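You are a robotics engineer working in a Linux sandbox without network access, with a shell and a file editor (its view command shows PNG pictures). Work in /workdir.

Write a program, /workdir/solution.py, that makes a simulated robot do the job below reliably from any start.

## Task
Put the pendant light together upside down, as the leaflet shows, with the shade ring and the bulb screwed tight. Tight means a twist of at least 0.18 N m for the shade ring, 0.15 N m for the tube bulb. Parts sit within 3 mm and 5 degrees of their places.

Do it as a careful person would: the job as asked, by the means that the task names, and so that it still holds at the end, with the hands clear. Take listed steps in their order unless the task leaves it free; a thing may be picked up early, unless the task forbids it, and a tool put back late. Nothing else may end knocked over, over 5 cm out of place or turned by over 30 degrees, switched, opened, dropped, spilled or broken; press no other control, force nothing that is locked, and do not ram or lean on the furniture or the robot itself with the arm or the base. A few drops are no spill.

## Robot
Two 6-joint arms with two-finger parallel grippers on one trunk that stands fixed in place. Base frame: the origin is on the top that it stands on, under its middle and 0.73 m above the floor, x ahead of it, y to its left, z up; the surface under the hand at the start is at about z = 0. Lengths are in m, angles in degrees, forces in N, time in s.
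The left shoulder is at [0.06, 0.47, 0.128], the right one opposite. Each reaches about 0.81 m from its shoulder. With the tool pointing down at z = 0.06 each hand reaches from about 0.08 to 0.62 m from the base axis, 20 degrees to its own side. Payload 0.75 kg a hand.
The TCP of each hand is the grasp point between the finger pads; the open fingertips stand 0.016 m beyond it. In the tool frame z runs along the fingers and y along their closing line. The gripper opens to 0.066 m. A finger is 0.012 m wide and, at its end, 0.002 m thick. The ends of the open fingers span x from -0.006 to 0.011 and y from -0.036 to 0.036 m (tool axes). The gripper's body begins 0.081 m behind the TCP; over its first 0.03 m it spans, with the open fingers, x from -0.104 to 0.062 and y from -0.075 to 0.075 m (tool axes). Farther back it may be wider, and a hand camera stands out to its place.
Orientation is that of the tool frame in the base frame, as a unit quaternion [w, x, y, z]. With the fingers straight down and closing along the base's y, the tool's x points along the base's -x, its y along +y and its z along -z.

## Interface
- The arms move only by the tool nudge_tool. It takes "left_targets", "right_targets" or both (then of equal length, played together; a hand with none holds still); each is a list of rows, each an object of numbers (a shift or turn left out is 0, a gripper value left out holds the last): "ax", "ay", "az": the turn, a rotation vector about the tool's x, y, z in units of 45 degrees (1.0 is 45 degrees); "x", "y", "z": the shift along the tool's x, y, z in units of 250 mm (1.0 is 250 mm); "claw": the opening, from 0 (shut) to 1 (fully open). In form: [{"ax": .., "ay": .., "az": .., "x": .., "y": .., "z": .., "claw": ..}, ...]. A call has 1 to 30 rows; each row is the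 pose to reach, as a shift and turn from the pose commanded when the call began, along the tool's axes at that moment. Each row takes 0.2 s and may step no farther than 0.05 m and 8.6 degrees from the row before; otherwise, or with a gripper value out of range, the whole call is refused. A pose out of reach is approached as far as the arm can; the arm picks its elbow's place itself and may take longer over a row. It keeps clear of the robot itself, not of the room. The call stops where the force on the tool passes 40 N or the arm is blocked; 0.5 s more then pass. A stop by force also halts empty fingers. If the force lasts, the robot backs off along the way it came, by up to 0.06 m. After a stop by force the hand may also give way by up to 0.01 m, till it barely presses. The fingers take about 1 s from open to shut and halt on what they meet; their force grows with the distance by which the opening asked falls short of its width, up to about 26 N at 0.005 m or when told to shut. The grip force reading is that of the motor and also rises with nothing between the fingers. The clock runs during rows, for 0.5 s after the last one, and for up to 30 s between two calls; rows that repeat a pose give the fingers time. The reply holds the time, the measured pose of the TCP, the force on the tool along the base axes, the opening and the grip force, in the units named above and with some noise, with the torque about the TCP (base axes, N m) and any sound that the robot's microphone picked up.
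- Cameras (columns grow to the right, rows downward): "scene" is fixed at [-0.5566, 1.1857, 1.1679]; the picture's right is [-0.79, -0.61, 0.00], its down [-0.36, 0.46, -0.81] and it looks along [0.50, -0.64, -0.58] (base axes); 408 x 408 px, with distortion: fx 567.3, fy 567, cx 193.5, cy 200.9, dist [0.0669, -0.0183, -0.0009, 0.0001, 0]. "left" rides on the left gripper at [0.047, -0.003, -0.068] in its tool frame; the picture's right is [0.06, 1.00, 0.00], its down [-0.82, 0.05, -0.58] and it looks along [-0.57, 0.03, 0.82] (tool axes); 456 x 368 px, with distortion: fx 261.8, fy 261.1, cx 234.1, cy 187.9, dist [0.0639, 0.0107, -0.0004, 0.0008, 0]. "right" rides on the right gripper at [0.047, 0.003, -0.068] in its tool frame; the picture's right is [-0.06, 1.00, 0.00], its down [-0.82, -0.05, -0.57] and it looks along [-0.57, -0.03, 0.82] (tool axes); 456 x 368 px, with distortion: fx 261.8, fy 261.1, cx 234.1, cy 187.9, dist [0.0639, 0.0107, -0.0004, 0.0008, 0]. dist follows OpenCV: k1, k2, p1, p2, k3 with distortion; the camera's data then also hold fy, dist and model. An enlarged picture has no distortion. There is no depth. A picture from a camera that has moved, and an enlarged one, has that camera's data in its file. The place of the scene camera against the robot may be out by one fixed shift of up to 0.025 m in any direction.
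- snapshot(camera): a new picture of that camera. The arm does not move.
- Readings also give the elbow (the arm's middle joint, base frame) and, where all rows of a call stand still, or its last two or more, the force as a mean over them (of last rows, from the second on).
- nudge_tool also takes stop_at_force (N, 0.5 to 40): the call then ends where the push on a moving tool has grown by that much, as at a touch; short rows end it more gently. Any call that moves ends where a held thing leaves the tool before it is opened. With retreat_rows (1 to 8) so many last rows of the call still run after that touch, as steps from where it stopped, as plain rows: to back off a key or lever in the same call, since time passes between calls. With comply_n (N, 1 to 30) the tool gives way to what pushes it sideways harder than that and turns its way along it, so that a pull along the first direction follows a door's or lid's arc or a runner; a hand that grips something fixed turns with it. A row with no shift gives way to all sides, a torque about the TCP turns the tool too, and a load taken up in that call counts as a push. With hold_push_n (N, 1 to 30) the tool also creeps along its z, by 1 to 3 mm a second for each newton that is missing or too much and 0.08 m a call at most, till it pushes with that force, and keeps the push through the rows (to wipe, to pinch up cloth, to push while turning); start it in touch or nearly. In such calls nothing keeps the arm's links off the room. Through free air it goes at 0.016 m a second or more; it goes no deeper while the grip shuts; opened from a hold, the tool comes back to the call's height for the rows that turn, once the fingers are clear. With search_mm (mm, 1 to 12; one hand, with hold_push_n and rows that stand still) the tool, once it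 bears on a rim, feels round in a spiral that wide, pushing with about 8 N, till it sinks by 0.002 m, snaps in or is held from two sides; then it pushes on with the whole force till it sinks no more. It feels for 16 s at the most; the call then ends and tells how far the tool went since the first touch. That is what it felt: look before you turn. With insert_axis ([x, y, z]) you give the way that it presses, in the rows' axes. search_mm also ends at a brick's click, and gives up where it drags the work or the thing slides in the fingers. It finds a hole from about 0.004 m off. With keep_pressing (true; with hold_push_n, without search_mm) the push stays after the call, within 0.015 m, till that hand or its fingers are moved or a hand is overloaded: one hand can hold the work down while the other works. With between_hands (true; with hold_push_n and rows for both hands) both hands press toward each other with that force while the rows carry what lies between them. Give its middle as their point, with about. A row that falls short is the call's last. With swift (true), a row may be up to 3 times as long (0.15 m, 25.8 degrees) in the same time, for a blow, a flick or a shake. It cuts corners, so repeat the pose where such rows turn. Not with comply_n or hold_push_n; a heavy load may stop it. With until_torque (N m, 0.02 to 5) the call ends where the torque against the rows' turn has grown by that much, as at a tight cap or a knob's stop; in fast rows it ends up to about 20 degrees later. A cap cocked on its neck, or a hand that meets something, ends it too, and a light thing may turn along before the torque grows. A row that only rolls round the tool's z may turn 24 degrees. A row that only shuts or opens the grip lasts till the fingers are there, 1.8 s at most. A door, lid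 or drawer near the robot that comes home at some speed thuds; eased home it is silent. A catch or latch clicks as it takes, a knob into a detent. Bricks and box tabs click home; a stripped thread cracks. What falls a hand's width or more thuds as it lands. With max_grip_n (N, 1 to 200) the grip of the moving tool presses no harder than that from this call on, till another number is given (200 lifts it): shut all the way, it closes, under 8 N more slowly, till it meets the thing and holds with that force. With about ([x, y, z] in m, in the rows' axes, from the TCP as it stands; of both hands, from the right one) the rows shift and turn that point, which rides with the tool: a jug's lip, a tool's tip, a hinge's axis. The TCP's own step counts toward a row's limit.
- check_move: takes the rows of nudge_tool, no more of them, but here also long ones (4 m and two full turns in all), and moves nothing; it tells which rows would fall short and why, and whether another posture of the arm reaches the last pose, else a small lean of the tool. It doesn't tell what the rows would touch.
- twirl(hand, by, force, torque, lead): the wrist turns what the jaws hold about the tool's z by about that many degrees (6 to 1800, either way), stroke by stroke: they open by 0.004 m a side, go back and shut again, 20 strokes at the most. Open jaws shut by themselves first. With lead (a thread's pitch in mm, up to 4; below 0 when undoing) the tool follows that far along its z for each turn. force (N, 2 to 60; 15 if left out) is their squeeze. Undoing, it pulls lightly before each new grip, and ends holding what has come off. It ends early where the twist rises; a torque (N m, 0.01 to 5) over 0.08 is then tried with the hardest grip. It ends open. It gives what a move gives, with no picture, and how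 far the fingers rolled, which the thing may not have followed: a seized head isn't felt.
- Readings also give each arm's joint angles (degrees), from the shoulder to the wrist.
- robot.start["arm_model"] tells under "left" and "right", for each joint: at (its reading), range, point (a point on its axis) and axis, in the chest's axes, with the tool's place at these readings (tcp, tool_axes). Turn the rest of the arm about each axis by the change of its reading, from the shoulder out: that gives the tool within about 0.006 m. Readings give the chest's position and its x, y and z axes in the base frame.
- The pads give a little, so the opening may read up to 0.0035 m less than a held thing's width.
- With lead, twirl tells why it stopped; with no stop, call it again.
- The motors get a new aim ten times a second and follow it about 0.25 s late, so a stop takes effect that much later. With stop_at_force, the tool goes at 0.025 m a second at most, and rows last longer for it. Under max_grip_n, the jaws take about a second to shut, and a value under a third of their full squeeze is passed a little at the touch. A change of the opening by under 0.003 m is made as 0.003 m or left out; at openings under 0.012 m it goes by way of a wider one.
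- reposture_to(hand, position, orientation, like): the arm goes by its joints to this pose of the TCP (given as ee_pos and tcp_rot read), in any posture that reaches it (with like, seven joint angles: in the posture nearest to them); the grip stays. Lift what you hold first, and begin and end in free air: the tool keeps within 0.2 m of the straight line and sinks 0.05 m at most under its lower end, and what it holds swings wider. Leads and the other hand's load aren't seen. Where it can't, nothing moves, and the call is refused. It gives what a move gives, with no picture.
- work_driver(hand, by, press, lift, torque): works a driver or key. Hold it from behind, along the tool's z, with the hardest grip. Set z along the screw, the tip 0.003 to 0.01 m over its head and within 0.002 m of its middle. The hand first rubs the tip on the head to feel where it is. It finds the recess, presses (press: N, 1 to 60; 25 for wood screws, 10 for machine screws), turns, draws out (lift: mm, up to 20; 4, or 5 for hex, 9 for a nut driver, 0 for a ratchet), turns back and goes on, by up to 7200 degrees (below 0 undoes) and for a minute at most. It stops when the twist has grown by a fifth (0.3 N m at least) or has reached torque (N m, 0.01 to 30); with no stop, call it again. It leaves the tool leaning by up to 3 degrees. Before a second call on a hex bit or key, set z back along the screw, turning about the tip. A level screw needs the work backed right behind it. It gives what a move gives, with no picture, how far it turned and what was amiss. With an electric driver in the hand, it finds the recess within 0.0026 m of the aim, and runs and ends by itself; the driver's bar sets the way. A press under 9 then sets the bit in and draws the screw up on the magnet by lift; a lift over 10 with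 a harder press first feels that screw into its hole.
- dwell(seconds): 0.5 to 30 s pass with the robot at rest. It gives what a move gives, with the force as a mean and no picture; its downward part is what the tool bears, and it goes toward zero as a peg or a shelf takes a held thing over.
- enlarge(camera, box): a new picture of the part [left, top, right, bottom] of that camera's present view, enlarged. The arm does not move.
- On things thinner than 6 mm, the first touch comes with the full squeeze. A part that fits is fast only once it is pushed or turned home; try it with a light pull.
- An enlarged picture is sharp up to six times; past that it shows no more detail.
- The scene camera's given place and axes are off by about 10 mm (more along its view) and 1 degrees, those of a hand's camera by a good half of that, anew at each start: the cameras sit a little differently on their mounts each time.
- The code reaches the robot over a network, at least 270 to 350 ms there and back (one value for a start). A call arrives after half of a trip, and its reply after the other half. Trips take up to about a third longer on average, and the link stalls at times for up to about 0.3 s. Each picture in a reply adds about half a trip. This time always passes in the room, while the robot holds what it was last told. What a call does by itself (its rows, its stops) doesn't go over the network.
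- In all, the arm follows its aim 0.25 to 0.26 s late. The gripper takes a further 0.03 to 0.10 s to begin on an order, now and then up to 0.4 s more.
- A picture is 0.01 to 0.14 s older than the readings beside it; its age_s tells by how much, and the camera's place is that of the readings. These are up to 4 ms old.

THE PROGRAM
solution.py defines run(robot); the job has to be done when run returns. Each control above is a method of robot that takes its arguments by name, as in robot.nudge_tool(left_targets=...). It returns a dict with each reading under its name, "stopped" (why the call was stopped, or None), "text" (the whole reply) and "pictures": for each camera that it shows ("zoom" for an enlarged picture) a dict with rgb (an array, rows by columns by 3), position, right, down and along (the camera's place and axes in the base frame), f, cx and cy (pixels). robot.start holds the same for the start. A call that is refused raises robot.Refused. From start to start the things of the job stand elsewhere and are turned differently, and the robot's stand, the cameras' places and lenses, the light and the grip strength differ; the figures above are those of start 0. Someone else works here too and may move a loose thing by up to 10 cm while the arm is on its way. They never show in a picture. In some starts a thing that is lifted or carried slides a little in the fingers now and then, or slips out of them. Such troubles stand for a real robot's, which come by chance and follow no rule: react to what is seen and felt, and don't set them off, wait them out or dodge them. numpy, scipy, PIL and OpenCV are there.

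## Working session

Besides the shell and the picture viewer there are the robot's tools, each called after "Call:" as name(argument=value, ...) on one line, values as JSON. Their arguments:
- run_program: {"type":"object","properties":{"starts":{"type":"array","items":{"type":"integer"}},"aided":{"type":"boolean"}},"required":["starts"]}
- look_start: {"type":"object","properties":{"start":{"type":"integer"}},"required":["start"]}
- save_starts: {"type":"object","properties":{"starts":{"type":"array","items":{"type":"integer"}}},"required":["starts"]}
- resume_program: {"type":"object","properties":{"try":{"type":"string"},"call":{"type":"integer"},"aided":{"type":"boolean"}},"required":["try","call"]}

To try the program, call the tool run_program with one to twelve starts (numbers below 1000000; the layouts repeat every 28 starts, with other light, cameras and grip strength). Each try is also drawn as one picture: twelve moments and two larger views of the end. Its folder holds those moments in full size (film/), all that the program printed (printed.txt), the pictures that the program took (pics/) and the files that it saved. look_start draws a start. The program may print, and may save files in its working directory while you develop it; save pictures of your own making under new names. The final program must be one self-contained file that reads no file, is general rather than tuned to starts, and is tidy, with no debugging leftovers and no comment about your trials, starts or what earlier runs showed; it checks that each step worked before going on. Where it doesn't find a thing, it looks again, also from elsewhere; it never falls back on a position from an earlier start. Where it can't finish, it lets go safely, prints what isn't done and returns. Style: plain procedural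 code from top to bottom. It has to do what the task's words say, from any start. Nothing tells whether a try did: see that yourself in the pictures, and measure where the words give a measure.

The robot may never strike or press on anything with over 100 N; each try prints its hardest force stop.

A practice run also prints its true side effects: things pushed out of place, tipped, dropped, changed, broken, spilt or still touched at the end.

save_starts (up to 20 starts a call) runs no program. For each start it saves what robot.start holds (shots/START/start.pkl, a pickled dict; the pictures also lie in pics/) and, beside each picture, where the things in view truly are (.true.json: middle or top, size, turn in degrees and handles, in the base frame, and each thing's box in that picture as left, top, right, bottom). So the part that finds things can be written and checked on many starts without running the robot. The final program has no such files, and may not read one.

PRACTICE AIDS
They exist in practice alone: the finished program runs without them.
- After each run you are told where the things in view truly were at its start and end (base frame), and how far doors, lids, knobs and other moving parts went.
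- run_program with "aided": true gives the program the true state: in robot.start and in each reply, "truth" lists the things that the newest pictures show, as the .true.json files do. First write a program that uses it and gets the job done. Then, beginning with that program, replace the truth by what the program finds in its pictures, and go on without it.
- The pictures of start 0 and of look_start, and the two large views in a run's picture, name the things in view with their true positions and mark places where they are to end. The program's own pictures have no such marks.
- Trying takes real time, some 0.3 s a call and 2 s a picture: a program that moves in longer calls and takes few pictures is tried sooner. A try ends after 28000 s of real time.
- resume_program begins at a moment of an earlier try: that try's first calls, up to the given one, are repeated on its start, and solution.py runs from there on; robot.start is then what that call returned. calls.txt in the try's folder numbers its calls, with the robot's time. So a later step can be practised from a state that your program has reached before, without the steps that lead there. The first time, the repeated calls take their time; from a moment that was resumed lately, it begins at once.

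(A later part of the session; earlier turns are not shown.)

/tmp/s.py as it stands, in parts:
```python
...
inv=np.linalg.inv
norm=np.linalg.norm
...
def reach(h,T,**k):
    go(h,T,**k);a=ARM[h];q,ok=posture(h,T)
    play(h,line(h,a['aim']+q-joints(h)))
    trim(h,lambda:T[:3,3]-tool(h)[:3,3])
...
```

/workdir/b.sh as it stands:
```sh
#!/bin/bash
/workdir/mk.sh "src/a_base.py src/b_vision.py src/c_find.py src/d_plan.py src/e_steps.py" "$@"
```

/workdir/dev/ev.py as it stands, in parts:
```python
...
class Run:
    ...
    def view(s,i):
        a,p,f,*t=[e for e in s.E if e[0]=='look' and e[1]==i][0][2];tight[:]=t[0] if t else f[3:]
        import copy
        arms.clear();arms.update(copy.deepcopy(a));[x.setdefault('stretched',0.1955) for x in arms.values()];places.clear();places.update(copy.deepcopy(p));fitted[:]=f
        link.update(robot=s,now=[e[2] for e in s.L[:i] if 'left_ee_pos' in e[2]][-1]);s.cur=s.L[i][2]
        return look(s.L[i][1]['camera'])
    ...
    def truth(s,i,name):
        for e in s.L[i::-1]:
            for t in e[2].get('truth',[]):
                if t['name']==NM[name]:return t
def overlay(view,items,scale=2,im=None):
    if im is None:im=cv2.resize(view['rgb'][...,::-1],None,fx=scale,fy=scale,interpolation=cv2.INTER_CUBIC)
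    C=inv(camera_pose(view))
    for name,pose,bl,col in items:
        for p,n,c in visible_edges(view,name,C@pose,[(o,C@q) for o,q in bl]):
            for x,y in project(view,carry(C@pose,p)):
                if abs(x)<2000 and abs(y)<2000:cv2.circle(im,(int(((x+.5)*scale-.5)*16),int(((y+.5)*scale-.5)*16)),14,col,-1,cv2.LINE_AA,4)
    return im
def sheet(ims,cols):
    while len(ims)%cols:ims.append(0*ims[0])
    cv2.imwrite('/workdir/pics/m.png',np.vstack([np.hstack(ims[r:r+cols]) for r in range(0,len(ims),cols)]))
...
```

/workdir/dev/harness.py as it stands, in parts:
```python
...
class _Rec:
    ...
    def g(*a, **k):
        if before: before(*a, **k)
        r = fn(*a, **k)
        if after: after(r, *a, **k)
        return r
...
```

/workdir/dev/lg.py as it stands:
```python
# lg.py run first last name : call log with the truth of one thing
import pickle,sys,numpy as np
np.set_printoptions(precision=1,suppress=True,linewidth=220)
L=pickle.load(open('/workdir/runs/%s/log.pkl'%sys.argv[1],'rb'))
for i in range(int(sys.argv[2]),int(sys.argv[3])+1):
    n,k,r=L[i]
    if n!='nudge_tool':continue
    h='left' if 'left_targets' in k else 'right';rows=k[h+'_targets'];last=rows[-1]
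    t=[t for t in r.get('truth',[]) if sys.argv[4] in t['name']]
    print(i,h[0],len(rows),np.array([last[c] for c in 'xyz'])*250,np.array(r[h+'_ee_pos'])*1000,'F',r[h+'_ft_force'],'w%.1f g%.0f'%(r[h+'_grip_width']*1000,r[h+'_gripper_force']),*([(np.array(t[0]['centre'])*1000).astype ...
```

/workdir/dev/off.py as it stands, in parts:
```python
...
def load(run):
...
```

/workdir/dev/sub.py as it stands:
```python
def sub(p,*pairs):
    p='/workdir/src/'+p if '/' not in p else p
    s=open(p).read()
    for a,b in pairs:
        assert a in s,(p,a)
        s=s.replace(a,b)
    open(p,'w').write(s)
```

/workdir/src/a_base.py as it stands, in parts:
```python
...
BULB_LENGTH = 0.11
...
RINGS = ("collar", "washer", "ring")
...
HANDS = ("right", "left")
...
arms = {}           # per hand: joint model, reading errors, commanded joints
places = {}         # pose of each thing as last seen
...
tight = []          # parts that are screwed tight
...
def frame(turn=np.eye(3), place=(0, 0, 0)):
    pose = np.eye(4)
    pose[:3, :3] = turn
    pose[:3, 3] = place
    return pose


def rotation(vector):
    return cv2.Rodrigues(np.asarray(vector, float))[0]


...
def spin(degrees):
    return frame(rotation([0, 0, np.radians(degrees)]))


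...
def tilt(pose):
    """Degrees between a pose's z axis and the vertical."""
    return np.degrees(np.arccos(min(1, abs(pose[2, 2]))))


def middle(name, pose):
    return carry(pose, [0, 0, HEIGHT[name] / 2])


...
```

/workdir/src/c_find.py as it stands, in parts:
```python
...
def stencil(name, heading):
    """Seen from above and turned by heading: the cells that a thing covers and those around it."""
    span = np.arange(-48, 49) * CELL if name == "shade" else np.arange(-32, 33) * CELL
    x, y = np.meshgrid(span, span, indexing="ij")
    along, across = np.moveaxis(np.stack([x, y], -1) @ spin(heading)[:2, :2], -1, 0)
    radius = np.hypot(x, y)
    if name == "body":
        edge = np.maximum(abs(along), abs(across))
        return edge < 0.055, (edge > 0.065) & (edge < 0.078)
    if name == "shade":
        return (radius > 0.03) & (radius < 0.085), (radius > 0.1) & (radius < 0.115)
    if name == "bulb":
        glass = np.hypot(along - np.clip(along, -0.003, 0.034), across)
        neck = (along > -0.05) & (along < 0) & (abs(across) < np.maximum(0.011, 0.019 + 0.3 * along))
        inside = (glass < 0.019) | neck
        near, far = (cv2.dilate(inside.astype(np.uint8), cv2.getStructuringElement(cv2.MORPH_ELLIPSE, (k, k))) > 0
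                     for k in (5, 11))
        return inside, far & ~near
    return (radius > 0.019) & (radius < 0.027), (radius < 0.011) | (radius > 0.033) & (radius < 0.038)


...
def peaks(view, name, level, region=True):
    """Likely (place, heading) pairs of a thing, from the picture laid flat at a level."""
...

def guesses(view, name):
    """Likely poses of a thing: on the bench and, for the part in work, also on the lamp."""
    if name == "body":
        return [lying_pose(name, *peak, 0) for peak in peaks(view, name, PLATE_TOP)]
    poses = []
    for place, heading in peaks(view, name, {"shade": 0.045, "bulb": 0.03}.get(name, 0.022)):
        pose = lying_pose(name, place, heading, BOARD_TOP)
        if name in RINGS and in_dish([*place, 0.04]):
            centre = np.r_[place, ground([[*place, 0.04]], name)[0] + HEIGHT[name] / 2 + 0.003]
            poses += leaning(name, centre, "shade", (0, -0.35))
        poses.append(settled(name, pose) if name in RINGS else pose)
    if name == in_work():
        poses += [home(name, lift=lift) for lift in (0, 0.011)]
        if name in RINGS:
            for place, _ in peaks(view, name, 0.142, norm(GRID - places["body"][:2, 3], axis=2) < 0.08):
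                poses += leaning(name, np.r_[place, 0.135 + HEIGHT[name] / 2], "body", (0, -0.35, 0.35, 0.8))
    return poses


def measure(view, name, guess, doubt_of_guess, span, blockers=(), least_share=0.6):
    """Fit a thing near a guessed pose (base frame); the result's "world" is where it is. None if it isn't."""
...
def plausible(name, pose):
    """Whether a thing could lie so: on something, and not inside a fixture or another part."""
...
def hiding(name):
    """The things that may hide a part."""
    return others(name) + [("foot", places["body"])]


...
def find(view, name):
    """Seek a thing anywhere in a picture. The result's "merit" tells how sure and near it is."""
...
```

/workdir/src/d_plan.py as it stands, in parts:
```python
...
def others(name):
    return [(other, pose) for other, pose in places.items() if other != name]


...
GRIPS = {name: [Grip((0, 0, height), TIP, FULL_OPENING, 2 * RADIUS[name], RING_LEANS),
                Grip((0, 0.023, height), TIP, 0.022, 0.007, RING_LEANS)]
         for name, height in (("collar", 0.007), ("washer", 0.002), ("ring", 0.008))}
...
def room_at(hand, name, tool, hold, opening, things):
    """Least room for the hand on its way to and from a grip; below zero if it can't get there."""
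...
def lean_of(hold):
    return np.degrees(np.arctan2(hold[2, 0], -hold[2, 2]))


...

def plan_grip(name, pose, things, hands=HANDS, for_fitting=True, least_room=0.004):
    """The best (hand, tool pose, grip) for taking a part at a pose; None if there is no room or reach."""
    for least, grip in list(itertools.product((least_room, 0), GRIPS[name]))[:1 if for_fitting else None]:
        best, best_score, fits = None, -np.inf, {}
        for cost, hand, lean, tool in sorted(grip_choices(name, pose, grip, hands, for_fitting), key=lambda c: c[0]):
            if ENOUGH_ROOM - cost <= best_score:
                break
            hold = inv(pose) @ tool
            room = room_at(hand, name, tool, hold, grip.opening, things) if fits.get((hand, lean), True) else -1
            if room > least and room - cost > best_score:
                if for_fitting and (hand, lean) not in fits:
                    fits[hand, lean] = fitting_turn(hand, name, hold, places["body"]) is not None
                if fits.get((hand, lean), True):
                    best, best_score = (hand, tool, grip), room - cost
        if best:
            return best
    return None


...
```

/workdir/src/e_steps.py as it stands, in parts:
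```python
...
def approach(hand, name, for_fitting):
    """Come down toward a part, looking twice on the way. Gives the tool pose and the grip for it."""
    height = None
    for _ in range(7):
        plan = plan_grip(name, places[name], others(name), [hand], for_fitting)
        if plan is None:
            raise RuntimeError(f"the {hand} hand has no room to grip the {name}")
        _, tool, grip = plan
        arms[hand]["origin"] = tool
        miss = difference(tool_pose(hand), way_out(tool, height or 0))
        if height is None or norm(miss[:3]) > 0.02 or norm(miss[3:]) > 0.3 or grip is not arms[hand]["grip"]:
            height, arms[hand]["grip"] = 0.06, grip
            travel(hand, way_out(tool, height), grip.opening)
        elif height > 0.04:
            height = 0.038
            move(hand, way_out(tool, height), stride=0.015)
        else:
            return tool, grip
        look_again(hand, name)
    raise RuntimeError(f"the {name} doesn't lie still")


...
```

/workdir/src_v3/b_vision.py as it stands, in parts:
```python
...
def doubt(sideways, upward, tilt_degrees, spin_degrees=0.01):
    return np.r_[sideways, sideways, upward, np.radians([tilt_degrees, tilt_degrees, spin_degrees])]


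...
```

```bash
cd /workdir; python3 dev/lg.py 033_start62 196 211 ring; python3 - <<'EOF'
import pickle
L=pickle.load(open('/workdir/runs/033_start62/log.pkl','rb'))
print(L[208][2]['text'][:1500]); print(L[208][1]); print(L[207][2]['right_joint angles'],L[206][2]['right_joint angles'])
EOF
sed -n 1,200p runs/033_start61/trace.txt | awk '$1>50 && $1<130 || $1>185 && $1<250' | cut -c1-170
```

```text
196 r 6 [ 65.8  -0.6 -99.8] [129.7 -74.3 203.9] F [0.0, 0.2, -3.2] w51.4 g29 [136 -67 194] t1 
197 r 8 [109.9  43.8  80.5] [256.4 -11.5 198.6] F [-1.5, -6.1, -1.9] w51.4 g29 [266 -13 188] t1 
198 r 2 [-16.8   1.7  16.3] [254.4  -9.7 182. ] F [0.8, 0.3, 1.7] w51.4 g29 [264 -12 171] t1 
200 r 1 [-2.   0.1  3.5] [254.6  -9.2 178.1] F [1.4, 0.8, 1.6] w51.4 g29 [264 -11 168] t1 
201 r 1 [-2.   0.1  3.5] [254.3  -9.4 173.3] F [1.6, 0.6, 2.0] w51.4 g29 [264 -11 163] t1 
202 r 1 [-1.1  0.1  2. ] [253.9  -9.4 171.1] F [0.3, 0.9, 2.1] w51.4 g28 [264 -12 160] t1 
203 r 1 [ 0.8 -1.4 -0. ] [254.4  -8.6 167.8] F [-0.4, -1.6, -0.2] w51.4 g29 [264 -11 157] t1 
205 r 1 [-2.   0.2  3.5] [254.8  -7.3 165.2] F [1.1, 3.0, 1.7] w51.4 g29 [264 -10 154] t1 
206 r 1 [ 0.1  2.  -0. ] [254.8  -9.2 164.6] F [0.5, 0.6, 1.1] w51.4 g29 [265 -12 154] t1 
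207 r 1 [-2.   0.1  3.5] [254.5  -9.8 161.1] F [0.9, 2.5, 2.0] w51.4 g29 [264 -12 151] t1 
208 r 1 [-1.2  0.1  2.1] [254.3  -8.8 159.3] F [0.4, 0.1, -1.5] w50.9 g27 [264 -11 149] t0 STOP
209 r 3 [ 25.1  -0.8 -45.5] [254.6  -8.2 202.1] F [0.6, 0.3, -2.7] w50.9 g28 [264 -10 192] t1 
210 r 8 [-28.7 198.1 -12.1] [ 186.7 -195.2  204.2] F [-1.0, 3.3, 1.3] w50.9 g28 [ 194 -190  194] t2 
211 r 7 [-60.    3.8 104.7] [ 185.9 -197.1   87.8] F [-0.6, 1.8, 1.9] w50.9 g28 [ 195 -192   78] t1 
t: 362.6
left_ee_pos: [0.2789, 0.448, 0.3035]
left_tcp_rot: [-0.011, 0.704, 0.709, 0.035]
left_ft_force: [-0.1, 0.3, 0.1]
left_ft_torque: [0.02, 0.0, 0.02]
left_grip_width: 0.066
left_gripper_force: 0.1
left_joint angles: [9.4, -25.4, 0.0, 100.3, -4.2, 103.7, -81.3]
left_elbow: [-0.0139, 0.482, 0.4252]
right_ee_pos: [0.2543, -0.0088, 0.1593]
right_tcp_rot: [0.019, 0.963, -0.092, 0.253]
right_ft_force: [0.4, 0.1, -1.5]
right_ft_torque: [-0.12, 0.1, 0.02]
right_grip_width: 0.0509
right_gripper_force: 27.4
right_joint angles: [78.4, 27.1, 0.0, 69.5, -29.6, 83.4, -87.1]
right_elbow: [0.0978, -0.284, 0.368]
right joints allow a turn about the tool's z of: [260.0, -80.0]
chest position: [0.0, -0.0, 0.1281]
chest axes: [[1.0, 0.0, 0.0], [0.0, 1.0, 0.0], [0.0, 0.0, 1.0]]
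stops so far: 1, the hardest at 40 N
stopped in row 1 (right hand): the force on the tool passed its limit at 40 N (the readings are from after the stop); the commanded pose is now the measured one
{'right_targets': [{'x': -0.0048380223191597516, 'y': 0.0002928669662433936, 'z': 0.00853050902996802, 'ax': 1.3427124996216933e-18, 'ay': 4.4078954127219655e-17, 'az': 3.200359090674348e-17}]}
[78.3, 26.9, 0.0, 69.4, -29.5, 83.6, -87.2] [78.3, 26.9, 0.0, 68.8, -29.5, 84.2, -87.6]
 54  108 sought collar [ 132.  -305.1   16.7] t23 true [ 135 -303   16] t24
 56  115 socket right s92 n94 [ 0.2 -0.5  1.6]
 56  115 PICK right collar True
 59  122   again collar s93 n90 [ 132.3 -303.9   19.9] t19 true [ 135 -303   16] t24
 61  124   again collar s98 n95 [ 132.4 -303.5   19.7] t16 true [ 135 -303   16] t24
 69  135   claw right 0 w 0.0518 tcp [ 129.7 -302.    27.5] true [ 135 -305   16] t24
 72  138   hold collar s96 n81 [ 0.8 -0.5 17.5] lean 22.7 side 1.2 | [ 132.8 -303.6   78.8] t24 true [ 136 -304   80] t25
 73  138 STOP stopped in row 6 (right hand): the held thing left the tool; the commanded pose is now the measured one
 73  138 SOUND ['heard: thud']
 73  141 TROUBLE s96 n81 RuntimeError: the collar has slipped out of the fingers ['fit_part', 'transfer', 'put_on', 'travel', 'rise', 'move', 'play', 'lose_hold']
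 74  142   claw right 0.026 w 0.0259 tcp [ 129.6 -303.4  188.6] true [ 138 -309   15] t21
 77  148 sought collar [ 134.1 -312.4   15.9] t27 true [ 138 -309   15] t21
 79  155 socket right s94 n96 [-0.4 -0.3  1. ]
 79  155 PICK right collar True
 82  163   again collar s87 n97 [ 134.3 -308.4   15. ] t27 true [ 138 -309   15] t21
 84  165   again collar s92 n109 [ 134.2 -308.5   15.6] t27 true [ 138 -309   15] t21
 92  176   claw right 0 w 0.0528 tcp [ 134.1 -308.2   28.6] true [ 137 -309   15] t21
 95  180   hold collar none [ 1.5 -0.3 20. ] lean 14.9 side -0.1 | [ 134.3 -316.4   76.3] t27 true [ 137 -316   77] t22
 95  180 TROUBLE none RuntimeError: the collar is not seen in the fingers ['fit_part', 'transfer', 'pick_up']
 96  180 STOP stopped in row 6 (right hand): the held thing left the tool; the commanded pose is now the measured one
 96  180 SOUND ['heard: thud']
 97  184   claw right 0.026 w 0.0259 tcp [ 133.7 -317.2  190. ] true [ 145 -311   14] t18
100  190 sought collar [ 141.5 -313.8   12.6] t0 true [ 145 -311   14] t18
102  197 socket right s87 n89 [-0.7 -0.   1.5]
102  197 PICK right collar True
106  209   again collar s74 n81 [ 140.6 -311.4   13.3] t27 true [ 145 -311   14] t18
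110  216   again collar s83 n89 [ 140.7 -311.    15.1] t27 true [ 145 -311   14] t18
112  218   again collar s89 n93 [ 141.  -310.8   14.5] t27 true [ 145 -311   14] t18
115  224   claw right 0 w 0.0528 tcp [ 141.9 -315.9   26.3] true [ 145 -311   14] t18
118  227   hold collar s61 n62 [ 2.  -2.2 20.4] lean -6.8 side 1.7 | [ 140.3 -321.7   73.2] t19 true [ 145 -320   74] t18
118  227 TROUBLE s61 n62 RuntimeError: the collar sits badly in the fingers ['fit_part', 'transfer', 'put_on', 'fitting_pose']
126  248   claw right 0.066 w 0.0656 tcp [  98.2 -367.1   19.7] true [ 102 -368    6] t0
128  252 laid [  97.2 -365.2    6.8] t0 true [ 102 -368    6] t0
129  253   claw right 0.07160000000000001 w 0.0656 tcp [ 104.2 -367.8  187.9] true [ 102 -368    6] t0
187  346 SEAT collar s86 n60 z-1.9 true [ -1  -1 118] t0
187  346 PICK right bulb False
190  354   again bulb s100 n68 [-107.   -20.2   36.6] t89 true [-105  -23   33] t90
191  357   MOVE right [-0.2  0.2  6.1] [215.3 -38.  190.5]
194  361   again bulb s100 n64 [-102.1  -20.7   37.1] t90 true [-105  -23   33] t90
196  363   again bulb s100 n63 [-104.2  -21.8   35.1] t90 true [-105  -23   33] t90
200  370   again bulb s97 n34 [-104.9  -21.4   37.7] t86 true [-105  -23   33] t90
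204  376   again bulb s100 n72 [-103.8  -20.8   35.1] t89 true [-105  -23   33] t90
208  383   again bulb s100 n33 [-104.9  -21.    36.9] t85 true [-105  -23   33] t90
212  390   again bulb s100 n72 [-104.   -20.3   35.9] t89 true [-105  -23   33] t90
212  390 TROUBLE s100 n72 RuntimeError: the bulb doesn't lie still ['fit_part', 'make_room', 'move_aside', 'pick_up', 'approach']
213  392   claw right 0.06810000000000001 w 0.0659 tcp [-120.5  -49.4   98.8] true [-105  -23   33] t90
215  398 PICK right bulb False
218  407   again bulb s100 n69 [-104.4  -20.7   35.3] t89 true [-105  -23   33] t90
222  414   again bulb s100 n32 [-105.   -21.4   37.1] t84 true [-105  -23   33] t90
226  424   again bulb s100 n120 [-104.2  -20.5   35.1] t86 true [-105  -23   33] t90
230  431   again bulb s100 n106 [-104.9  -21.9   35.4] t89 true [-105  -23   33] t90
235  444   again bulb s100 n66 [-107.5  -18.7   37. ] t90 true [-105  -23   33] t90
237  447   again bulb s100 n58 [-106.8  -19.8   35.9] t89 true [-105  -23   33] t90
243  457   claw right 0 w 0.0406 tcp [-105.3  -28.5   42.9] true [-103  -23   33] t90
245  459 STOP stopped in row 4 (right hand): the held thing left the tool; the commanded pose is now the measured one
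245  462 TROUBLE s100 n58 RuntimeError: the bulb has slipped out of the fingers ['fit_part', 'make_room', 'move_aside', 'pick_up', 'move', 'play', 'lose_hold']
246  463   claw right 0.026 w 0.0259 tcp [-107.5  -59.1   94.2] true [-126  -30   34] t90
```

```bash
cd /workdir; cat > /tmp/t.py <<'EOF'
exec(open('/workdir/dev/ev.py').read().split("if __name__")[0])
R=Run(sys.argv[1]); name=sys.argv[4]
for i in [k for k in R.looks if int(sys.argv[2])<=k<=int(sys.argv[3])]:
    v=R.view(i); h=v['hand']; g=arms[h]['grip']; o=arms[h]['origin']; hold=inv(places[name])@o
    print(i,'grip w',g[3],'lean %.0f side %.2f tilt %.0f'%(lean_of(spin(-np.degrees(np.arctan2(-hold[0, 1], hold[1, 1]))) @ hold),o[2,1],tilt(o)),'room %.1f'%(1000*room_at(h,name,o,hold,g[2],others(name))),o[:3,3]*1000, o[:3,2]*100)
EOF
python3 /tmp/t.py 033_start61 188 238 bulb; python3 dev/ev.py 3 1 033_start61 190 200 204 222 237 95
```

```text
190 grip w 0.043 lean 45 side -0.26 tilt 48 room 4.1 [206.8   5.1  40. ] [-14.7  72.7 -67.1]
194 grip w 0.043 lean 70 side -0.50 tilt 36 room 12.0 [206.7  10.7  46.5] [ 27.   52.2 -80.9]
196 grip w 0.043 lean 70 side -0.50 tilt 35 room 12.0 [211.5  10.3  46.5] [ 28.3  50.6 -81.5]
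200 grip w 0.026 lean 90 side -0.26 tilt 15 room 12.0 [188.5  52.1  45.4] [ 23.7  10.3 -96.6]
204 grip w 0.043 lean 70 side -0.50 tilt 33 room 12.0 [208.6   9.7  46.1] [ 31.6  44.6 -83.7]
208 grip w 0.026 lean 90 side -0.26 tilt 15 room 12.0 [189.3  53.5  44.6] [ 24.6   8.4 -96.6]
212 grip w 0.043 lean 70 side -0.50 tilt 33 room 12.0 [208.5  10.2  46. ] [ 32.1  43.6 -84.1]
218 grip w 0.043 lean 70 side -0.50 tilt 35 room 12.0 [209.6  10.7  46.4] [ 29.5  48.7 -82.2]
222 grip w 0.026 lean 90 side -0.26 tilt 15 room 12.0 [188.6  53.6  44.8] [ 24.6   8.5 -96.6]
226 grip w 0.043 lean -70 side 0.50 tilt 33 room 12.0 [212.1   4.1  44.7] [ 32.7  42.7 -84.3]
230 grip w 0.026 lean -90 side 0.26 tilt 15 room 12.0 [191.8  49.   43.3] [ 26.2   4.5 -96.4]
235 grip w 0.043 lean 45 side -0.50 tilt 51 room 12.0 [209.2   7.2  46.5] [  3.1  78.  -62.5]
237 grip w 0.043 lean 45 side -0.26 tilt 47 room 4.4 [207.8  10.8  41.4] [-14.6  72.  -67.9]
```

View /workdir/pics/m.png

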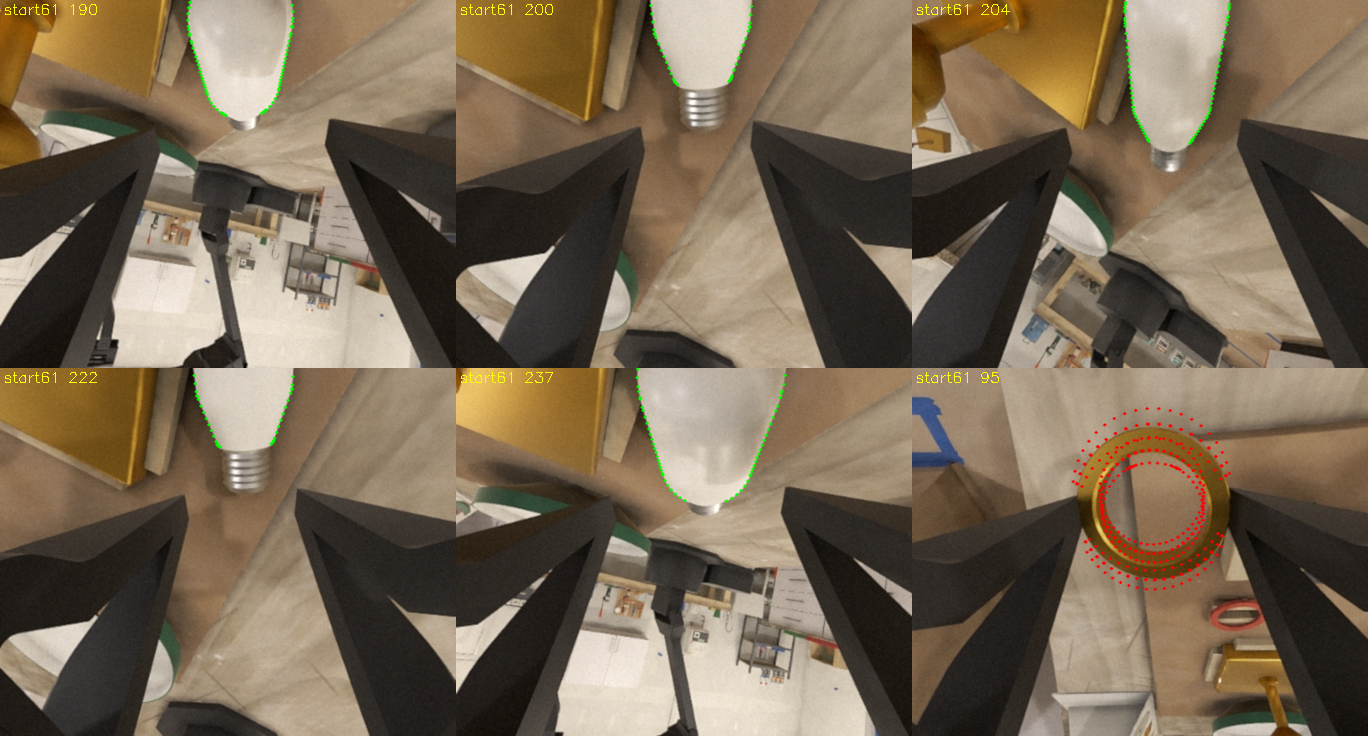

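```bash
cd /workdir; for d in runs/02[0-9]_* runs/030_* runs/031_* runs/033_*; do [ -f $d/trace.txt ] && grep -E "TROUBLE.*slipped" $d/trace.txt | while read a b rest; do n=$(echo $rest | sed -E 's/.*the ([a-z]+) has slipped.*/\1/'); w=$(echo $rest | sed -E "s/.*\[//; s/[]',]//g; s/fit_part//; s/transfer//; s/move play lose_hold//"); l=$(awk -v a=$a '$1>a' $d/trace.txt | grep -m1 -E "sought $n" | sed -E 's/.*true//'); echo "$(basename $d) $a $n $l |$w"; done; done | sed -E 's/ +/ /g' | sort -k3,3 -s; ls -d runs/02[0-9]_* runs/030_* runs/031_* runs/033_* | wc -l
```

```text
029_start0 414 bulb [ -80 -197 34] t90 | put_on travel rise 
030_start50 48 bulb [ 31 -293 33] t90 | make_room move_aside pick_up 
031_start33 105 bulb [-105 -18 34] t90 | make_room move_aside pick_up 
031_start33 358 bulb [-122 -6 34] t90 | move_aside pick_up 
031_start36 320 bulb [ -89 -260 34] t90 | pick_up 
033_start61 245 bulb [-126 -30 34] t90 | make_room move_aside pick_up 
028_start13 72 collar [-164 -217 14] t18 | put_on travel rise 
031_start33 49 collar [ 132 -308 16] t24 | pick_up 
031_start41 75 collar [-156 -220 16] t23 | put_on travel rise 
033_start59 51 collar [-116 -52 18] t0 | pick_up 
033_start61 73 collar [ 138 -309 15] t21 | put_on travel rise 
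033_start61 370 ring [ 8 -157 19] t0 | put_on travel 
028_start14 117 shade [ 2 299 34] t0 | pick_up measure_hold lose_hold
029_start0 207 shade [-25 255 34] t0 | put_on travel rise 
029_start21 113 shade [ 12 325 31] t11 | put_on travel 
030_start28 117 shade [ 19 249 34] t0 | put_on travel rise 
031_start36 112 shade [ 21 288 34] t0 | put_on travel rise 
030_start33 183 washer [ 72 -131 21] t14 | put_on travel 
030_start33 260 washer [ 89 -108 19] t170 | put_on travel 
033_start57 150 washer [ 71 -145 21] t16 | put_on travel rise 
033_start57 171 washer [ 82 -174 19] t170 | put_on travel 
033_start62 136 washer [ 27 -35 136] t16 | put_on travel 
99
```

```bash
cd /workdir; cp -r src src_v4; cat > /tmp/e.py <<'EOF'
exec(open('dev/sub.py').read())
sub('d_plan.py',
('''def plan_grip(name, pose, things, hands=HANDS, for_fitting=True, least_room=0.004):
    """The best (hand, tool pose, grip) for taking a part at a pose; None if there is no room or reach."""
    for least, grip in list(itertools.product((least_room, 0), GRIPS[name]))[:1 if for_fitting else None]:
''','''def plan_grip(name, pose, things, hands=HANDS, for_fitting=True, least_room=0.004, begun=None):
    """The best (hand, tool pose, grip) for taking a part at a pose; None if there is no room or reach.

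    A grip that is begun goes before the others.
    """
    in_order = sorted(GRIPS[name], key=lambda grip: grip is not begun)
    for least, grip in list(itertools.product((least_room, 0), in_order))[:1 if for_fitting else None]:
'''))
sub('e_steps.py',
('''    height = None
    for _ in range(7):
        plan = plan_grip(name, places[name], others(name), [hand], for_fitting)
''','''    height = grip = None
    for _ in range(7):
        plan = plan_grip(name, places[name], others(name), [hand], for_fitting, begun=grip)
'''))
EOF
python3 /tmp/e.py; cat > /tmp/t.py <<'EOF'
exec(open('/workdir/dev/ev.py').read().split("if __name__")[0])
ims=[]
for run,c in (('032_start45',360),('032_start49',361),('032_start53',340)):
    R=Run(run); ks=[k for k in R.looks if k>c][:22]; print(run,ks, R.truth(ks[2],'bulb'))
    for k in ks[:4]:
        v=R.view(k); im=v['rgb'][...,::-1].copy(); cv2.putText(im,'%s %d'%(run[4:],k),(3,14),0,.5,(0,255,255),1); ims.append(im)
sheet(ims,4)
EOF
python3 /tmp/t.py
```

```text
032_start45 [364, 366, 368, 371, 373, 376, 379, 382, 384, 386, 389, 391, 394, 397, 399, 402, 404, 406, 408, 410, 413, 417] {'name': 'tube bulb', 'centre': [0.309, -0.004, 0.155], 'size': [0.043, 0.043, 0.11], 'yaw': 2.0, 'tilt': 88, 'foot_top_z': [0.127, 0.183]}
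032_start49 [365, 368, 371, 373, 376, 378, 381, 383, 386, 389, 391, 393, 395, 398, 400, 402, 404, 407, 409, 411, 414, 416] {'name': 'tube bulb', 'centre': [0.3, -0.028, 0.178], 'size': [0.043, 0.043, 0.11], 'yaw': 98.0, 'tilt': 56, 'foot_top_z': [0.127, 0.229]}
032_start53 [344, 347, 350, 352, 354, 357, 359, 361, 364, 367, 370, 372, 375, 377, 380, 382, 385, 387, 389, 391, 395, 397] {'name': 'tube bulb', 'centre': [0.33, -0.029, 0.177], 'size': [0.043, 0.043, 0.11], 'yaw': -123.0, 'tilt': 55, 'foot_top_z': [0.121, 0.233]}
```

View /workdir/pics/m.png

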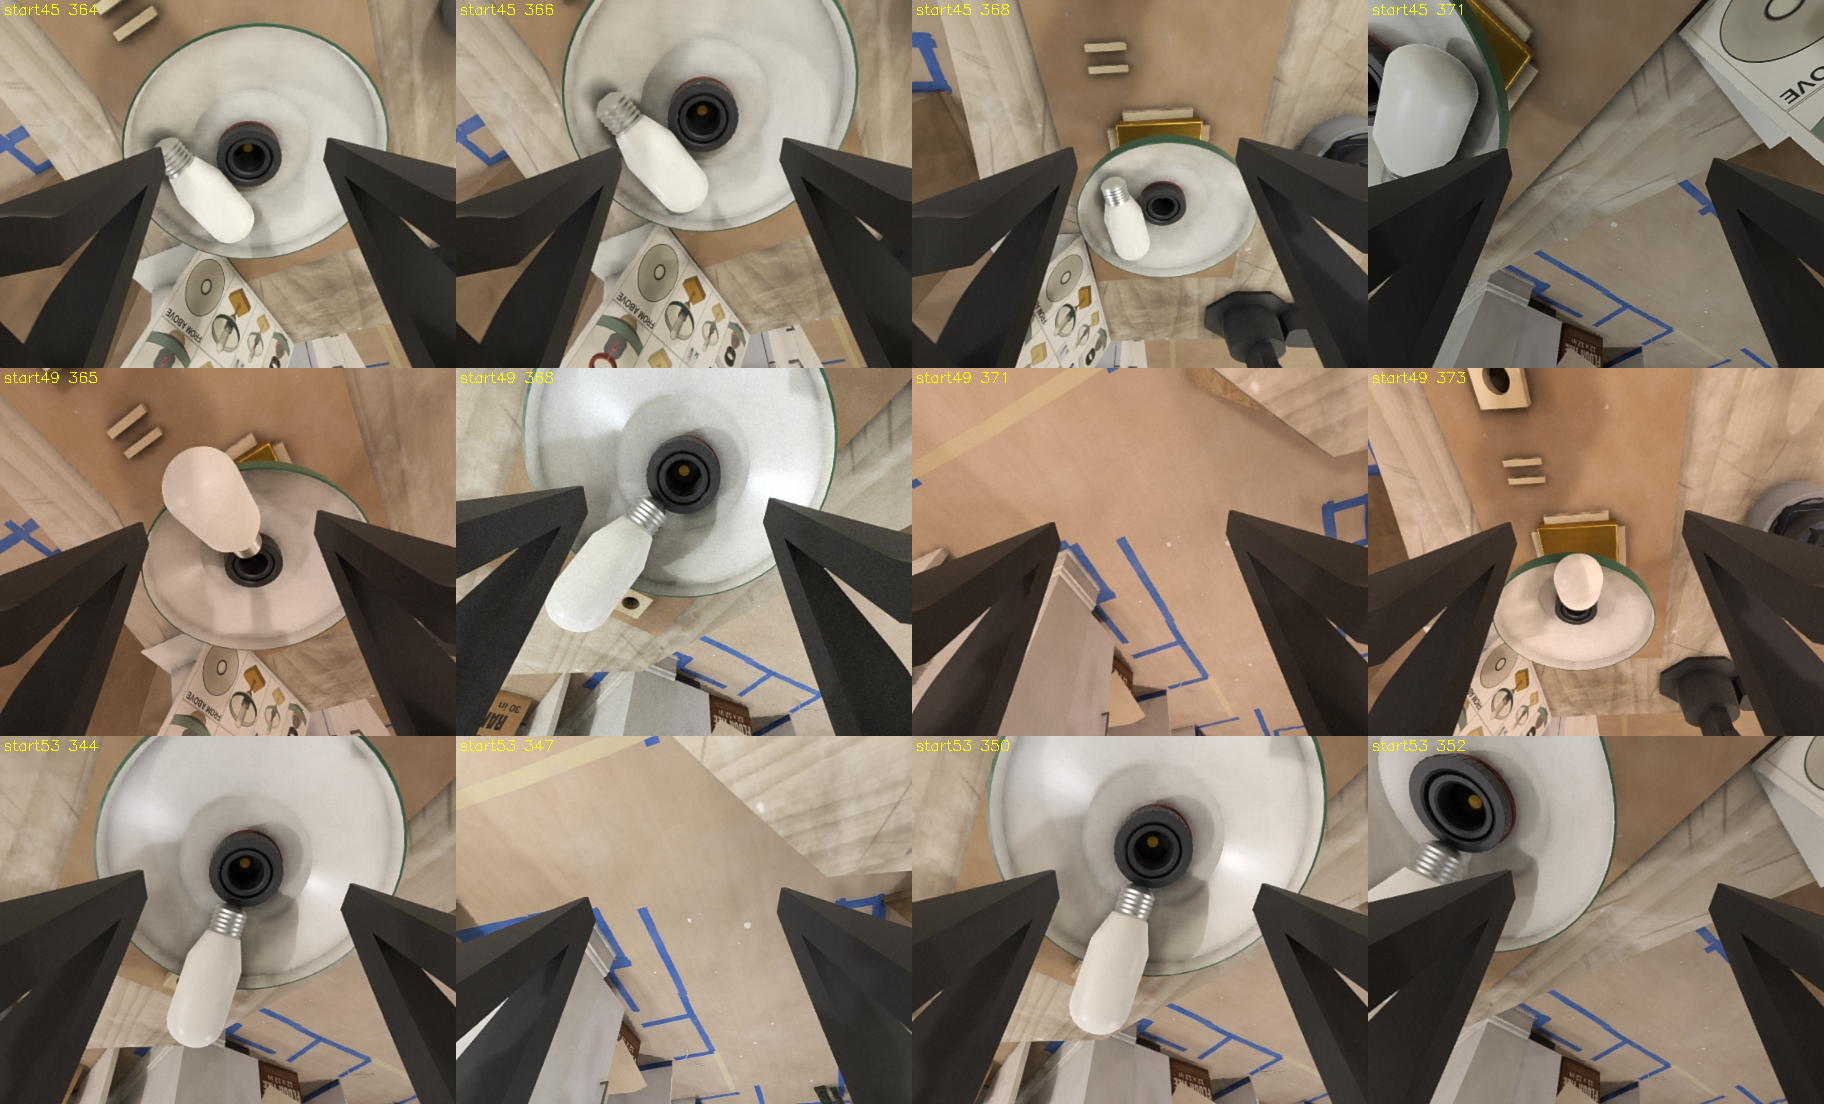

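```bash
cd /workdir; cat > /tmp/e.py <<'EOF'
exec(open('dev/sub.py').read())
sub('c_find.py',
('''def guesses(view, name):
''','''def bulbs_in_dish():
    """The ways a bulb can rest in the fitted shade: leaning outward on its rim, or lying beside the ring."""
    rests = ((0.07, 0.178, 0, 55), (0.046, 0.155, 90, 90), (0.046, 0.155, -90, 90))
    return [places["body"] @ spin(around) @ frame(place=[radius, 0, height]) @ spin(heading)
            @ frame(rotation([0, np.radians(slope), 0])) @ frame(place=[0, 0, -BULB_LENGTH / 2])
            for around in range(0, 360, 12) for radius, height, heading, slope in rests]


def guesses(view, name):
'''),
('''        if name in RINGS:
            for place, _ in peaks(view, name, 0.142''','''        if name == "bulb":
            poses += bulbs_in_dish()
        elif name in RINGS:
            for place, _ in peaks(view, name, 0.142'''))
EOF
python3 /tmp/e.py; cat > /tmp/t.py <<'EOF'
exec(open('/workdir/dev/ev.py').read().split("if __name__")[0])
ims=[]
for run,c in (('032_start45',360),('032_start49',361),('032_start53',340)):
    R=Run(run); ks=[k for k in R.looks if k>c][:22]; t=np.array(R.truth(ks[2],'bulb')['centre'])
    for k in ks[:7]:
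        v=R.view(k); t0=time.time(); r=find(v,'bulb')
        print(run,k,'%.1fs'%(time.time()-t0),r and ('merit %.2f s%.2f n%d'%(r['merit'],r['share'],r['count']),(middle('bulb',r['world'])-t)*1000,round(tilt(r['world']))))
        if k in ks[:4]: ims.append(overlay(v,[('bulb',r['world'],hiding('bulb'),(0,255,0))] if r else [],1))
sheet(ims,4)
EOF
python3 /tmp/t.py
```

```text
032_start45 364 4.5s ('merit 0.81 s0.91 n139', array([-1.6,  0. , -0.4]), 85)
032_start45 366 4.7s ('merit 0.82 s0.92 n164', array([-1. , -0.6,  0.6]), 84)
032_start45 368 4.4s ('merit 0.82 s0.96 n178', array([-0.7,  1.8, -0.5]), 86)
032_start45 371 3.0s ('merit 0.86 s0.98 n105', array([-1.1,  1. ,  0.3]), 87)
032_start45 373 4.3s ('merit 0.77 s0.93 n148', array([-1.6,  1.8,  3.5]), 88)
032_start45 376 1.0s None
032_start45 379 2.7s None
032_start49 365 4.2s ('merit 0.87 s0.98 n141', array([ 0.6, -0.2, -0.1]), 56)
032_start49 368 4.3s ('merit 0.71 s0.81 n117', array([ 1.5,  2.6, -0.7]), 44)
032_start49 371 1.1s None
032_start49 373 4.3s ('merit 0.84 s1.00 n98', array([ 1.4, -0.7,  1. ]), 57)
032_start49 376 4.2s ('merit 0.53 s0.73 n52', array([-54.8,  52.2,  -4.8]), 65)
032_start49 378 4.4s ('merit 0.70 s0.85 n168', array([ 2.9,  0.1, -0.4]), 50)
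032_start49 381 1.1s None
032_start53 344 4.5s ('merit 0.72 s0.83 n157', array([ 1.9, -2.2, -0.7]), 48)
032_start53 347 1.1s None
032_start53 350 4.4s ('merit 0.77 s0.88 n161', array([ 1.6, -1.4,  0.2]), 48)
032_start53 352 4.1s ('merit 0.57 s0.80 n51', array([-82.9,  42.1,  -4.2]), 63)
032_start53 354 4.4s ('merit 0.56 s0.71 n157', array([ 3.6, -9.3, -3.2]), 47)
032_start53 357 1.1s None
032_start53 359 4.5s ('merit 0.81 s0.96 n99', array([ 2.5, -3.3,  1.1]), 55)
```

```bash
cd /workdir; cat > /tmp/t.py <<'EOF'
exec(open('/workdir/dev/ev.py').read().split("if __name__")[0])
import os
out=[]
for run in sorted(os.listdir('runs')):
    if run[:3] not in sys.argv[1:]: continue
    R=Run(run); n=0
    for e in R.E:
        if e[0]=='look' and 'ring' in e[2][2] and 'bulb' not in e[2][2] and not any(a['holds'] for a in e[2][0].values()):
            t=np.array(R.truth(e[1],'bulb')['centre'])
            if t[2]>0.1 or n>3: continue
            v=R.view(e[1]); tight[:]=['ring']; best=0; n+=1
            for g in bulbs_in_dish():
                r=measure(v,'bulb',g,doubt(0.008,0.008,10),0.007,hiding('bulb'))
                if r and r['share']>0.67 and plausible('bulb',r['world']):
                    m=r["share"] * min(1, r["count"] / 60) - 0.5 * norm(r["pose"][:3, 3])
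                    if m>best: best=m; b=(run,e[1],round(m,2),round(r['share'],2),int(r['count']))
            out.append(best)
            if best>0.55: print(b,flush=True)
print(len(out),np.sort(out)[::-1][:30].round(2).tolist())
EOF
python3 /tmp/t.py 033
```

```text
48 [0, 0, 0, 0, 0, 0, 0, 0, 0, 0, 0, 0, 0, 0, 0, 0, 0, 0, 0, 0, 0, 0, 0, 0, 0, 0, 0, 0, 0, 0]
```

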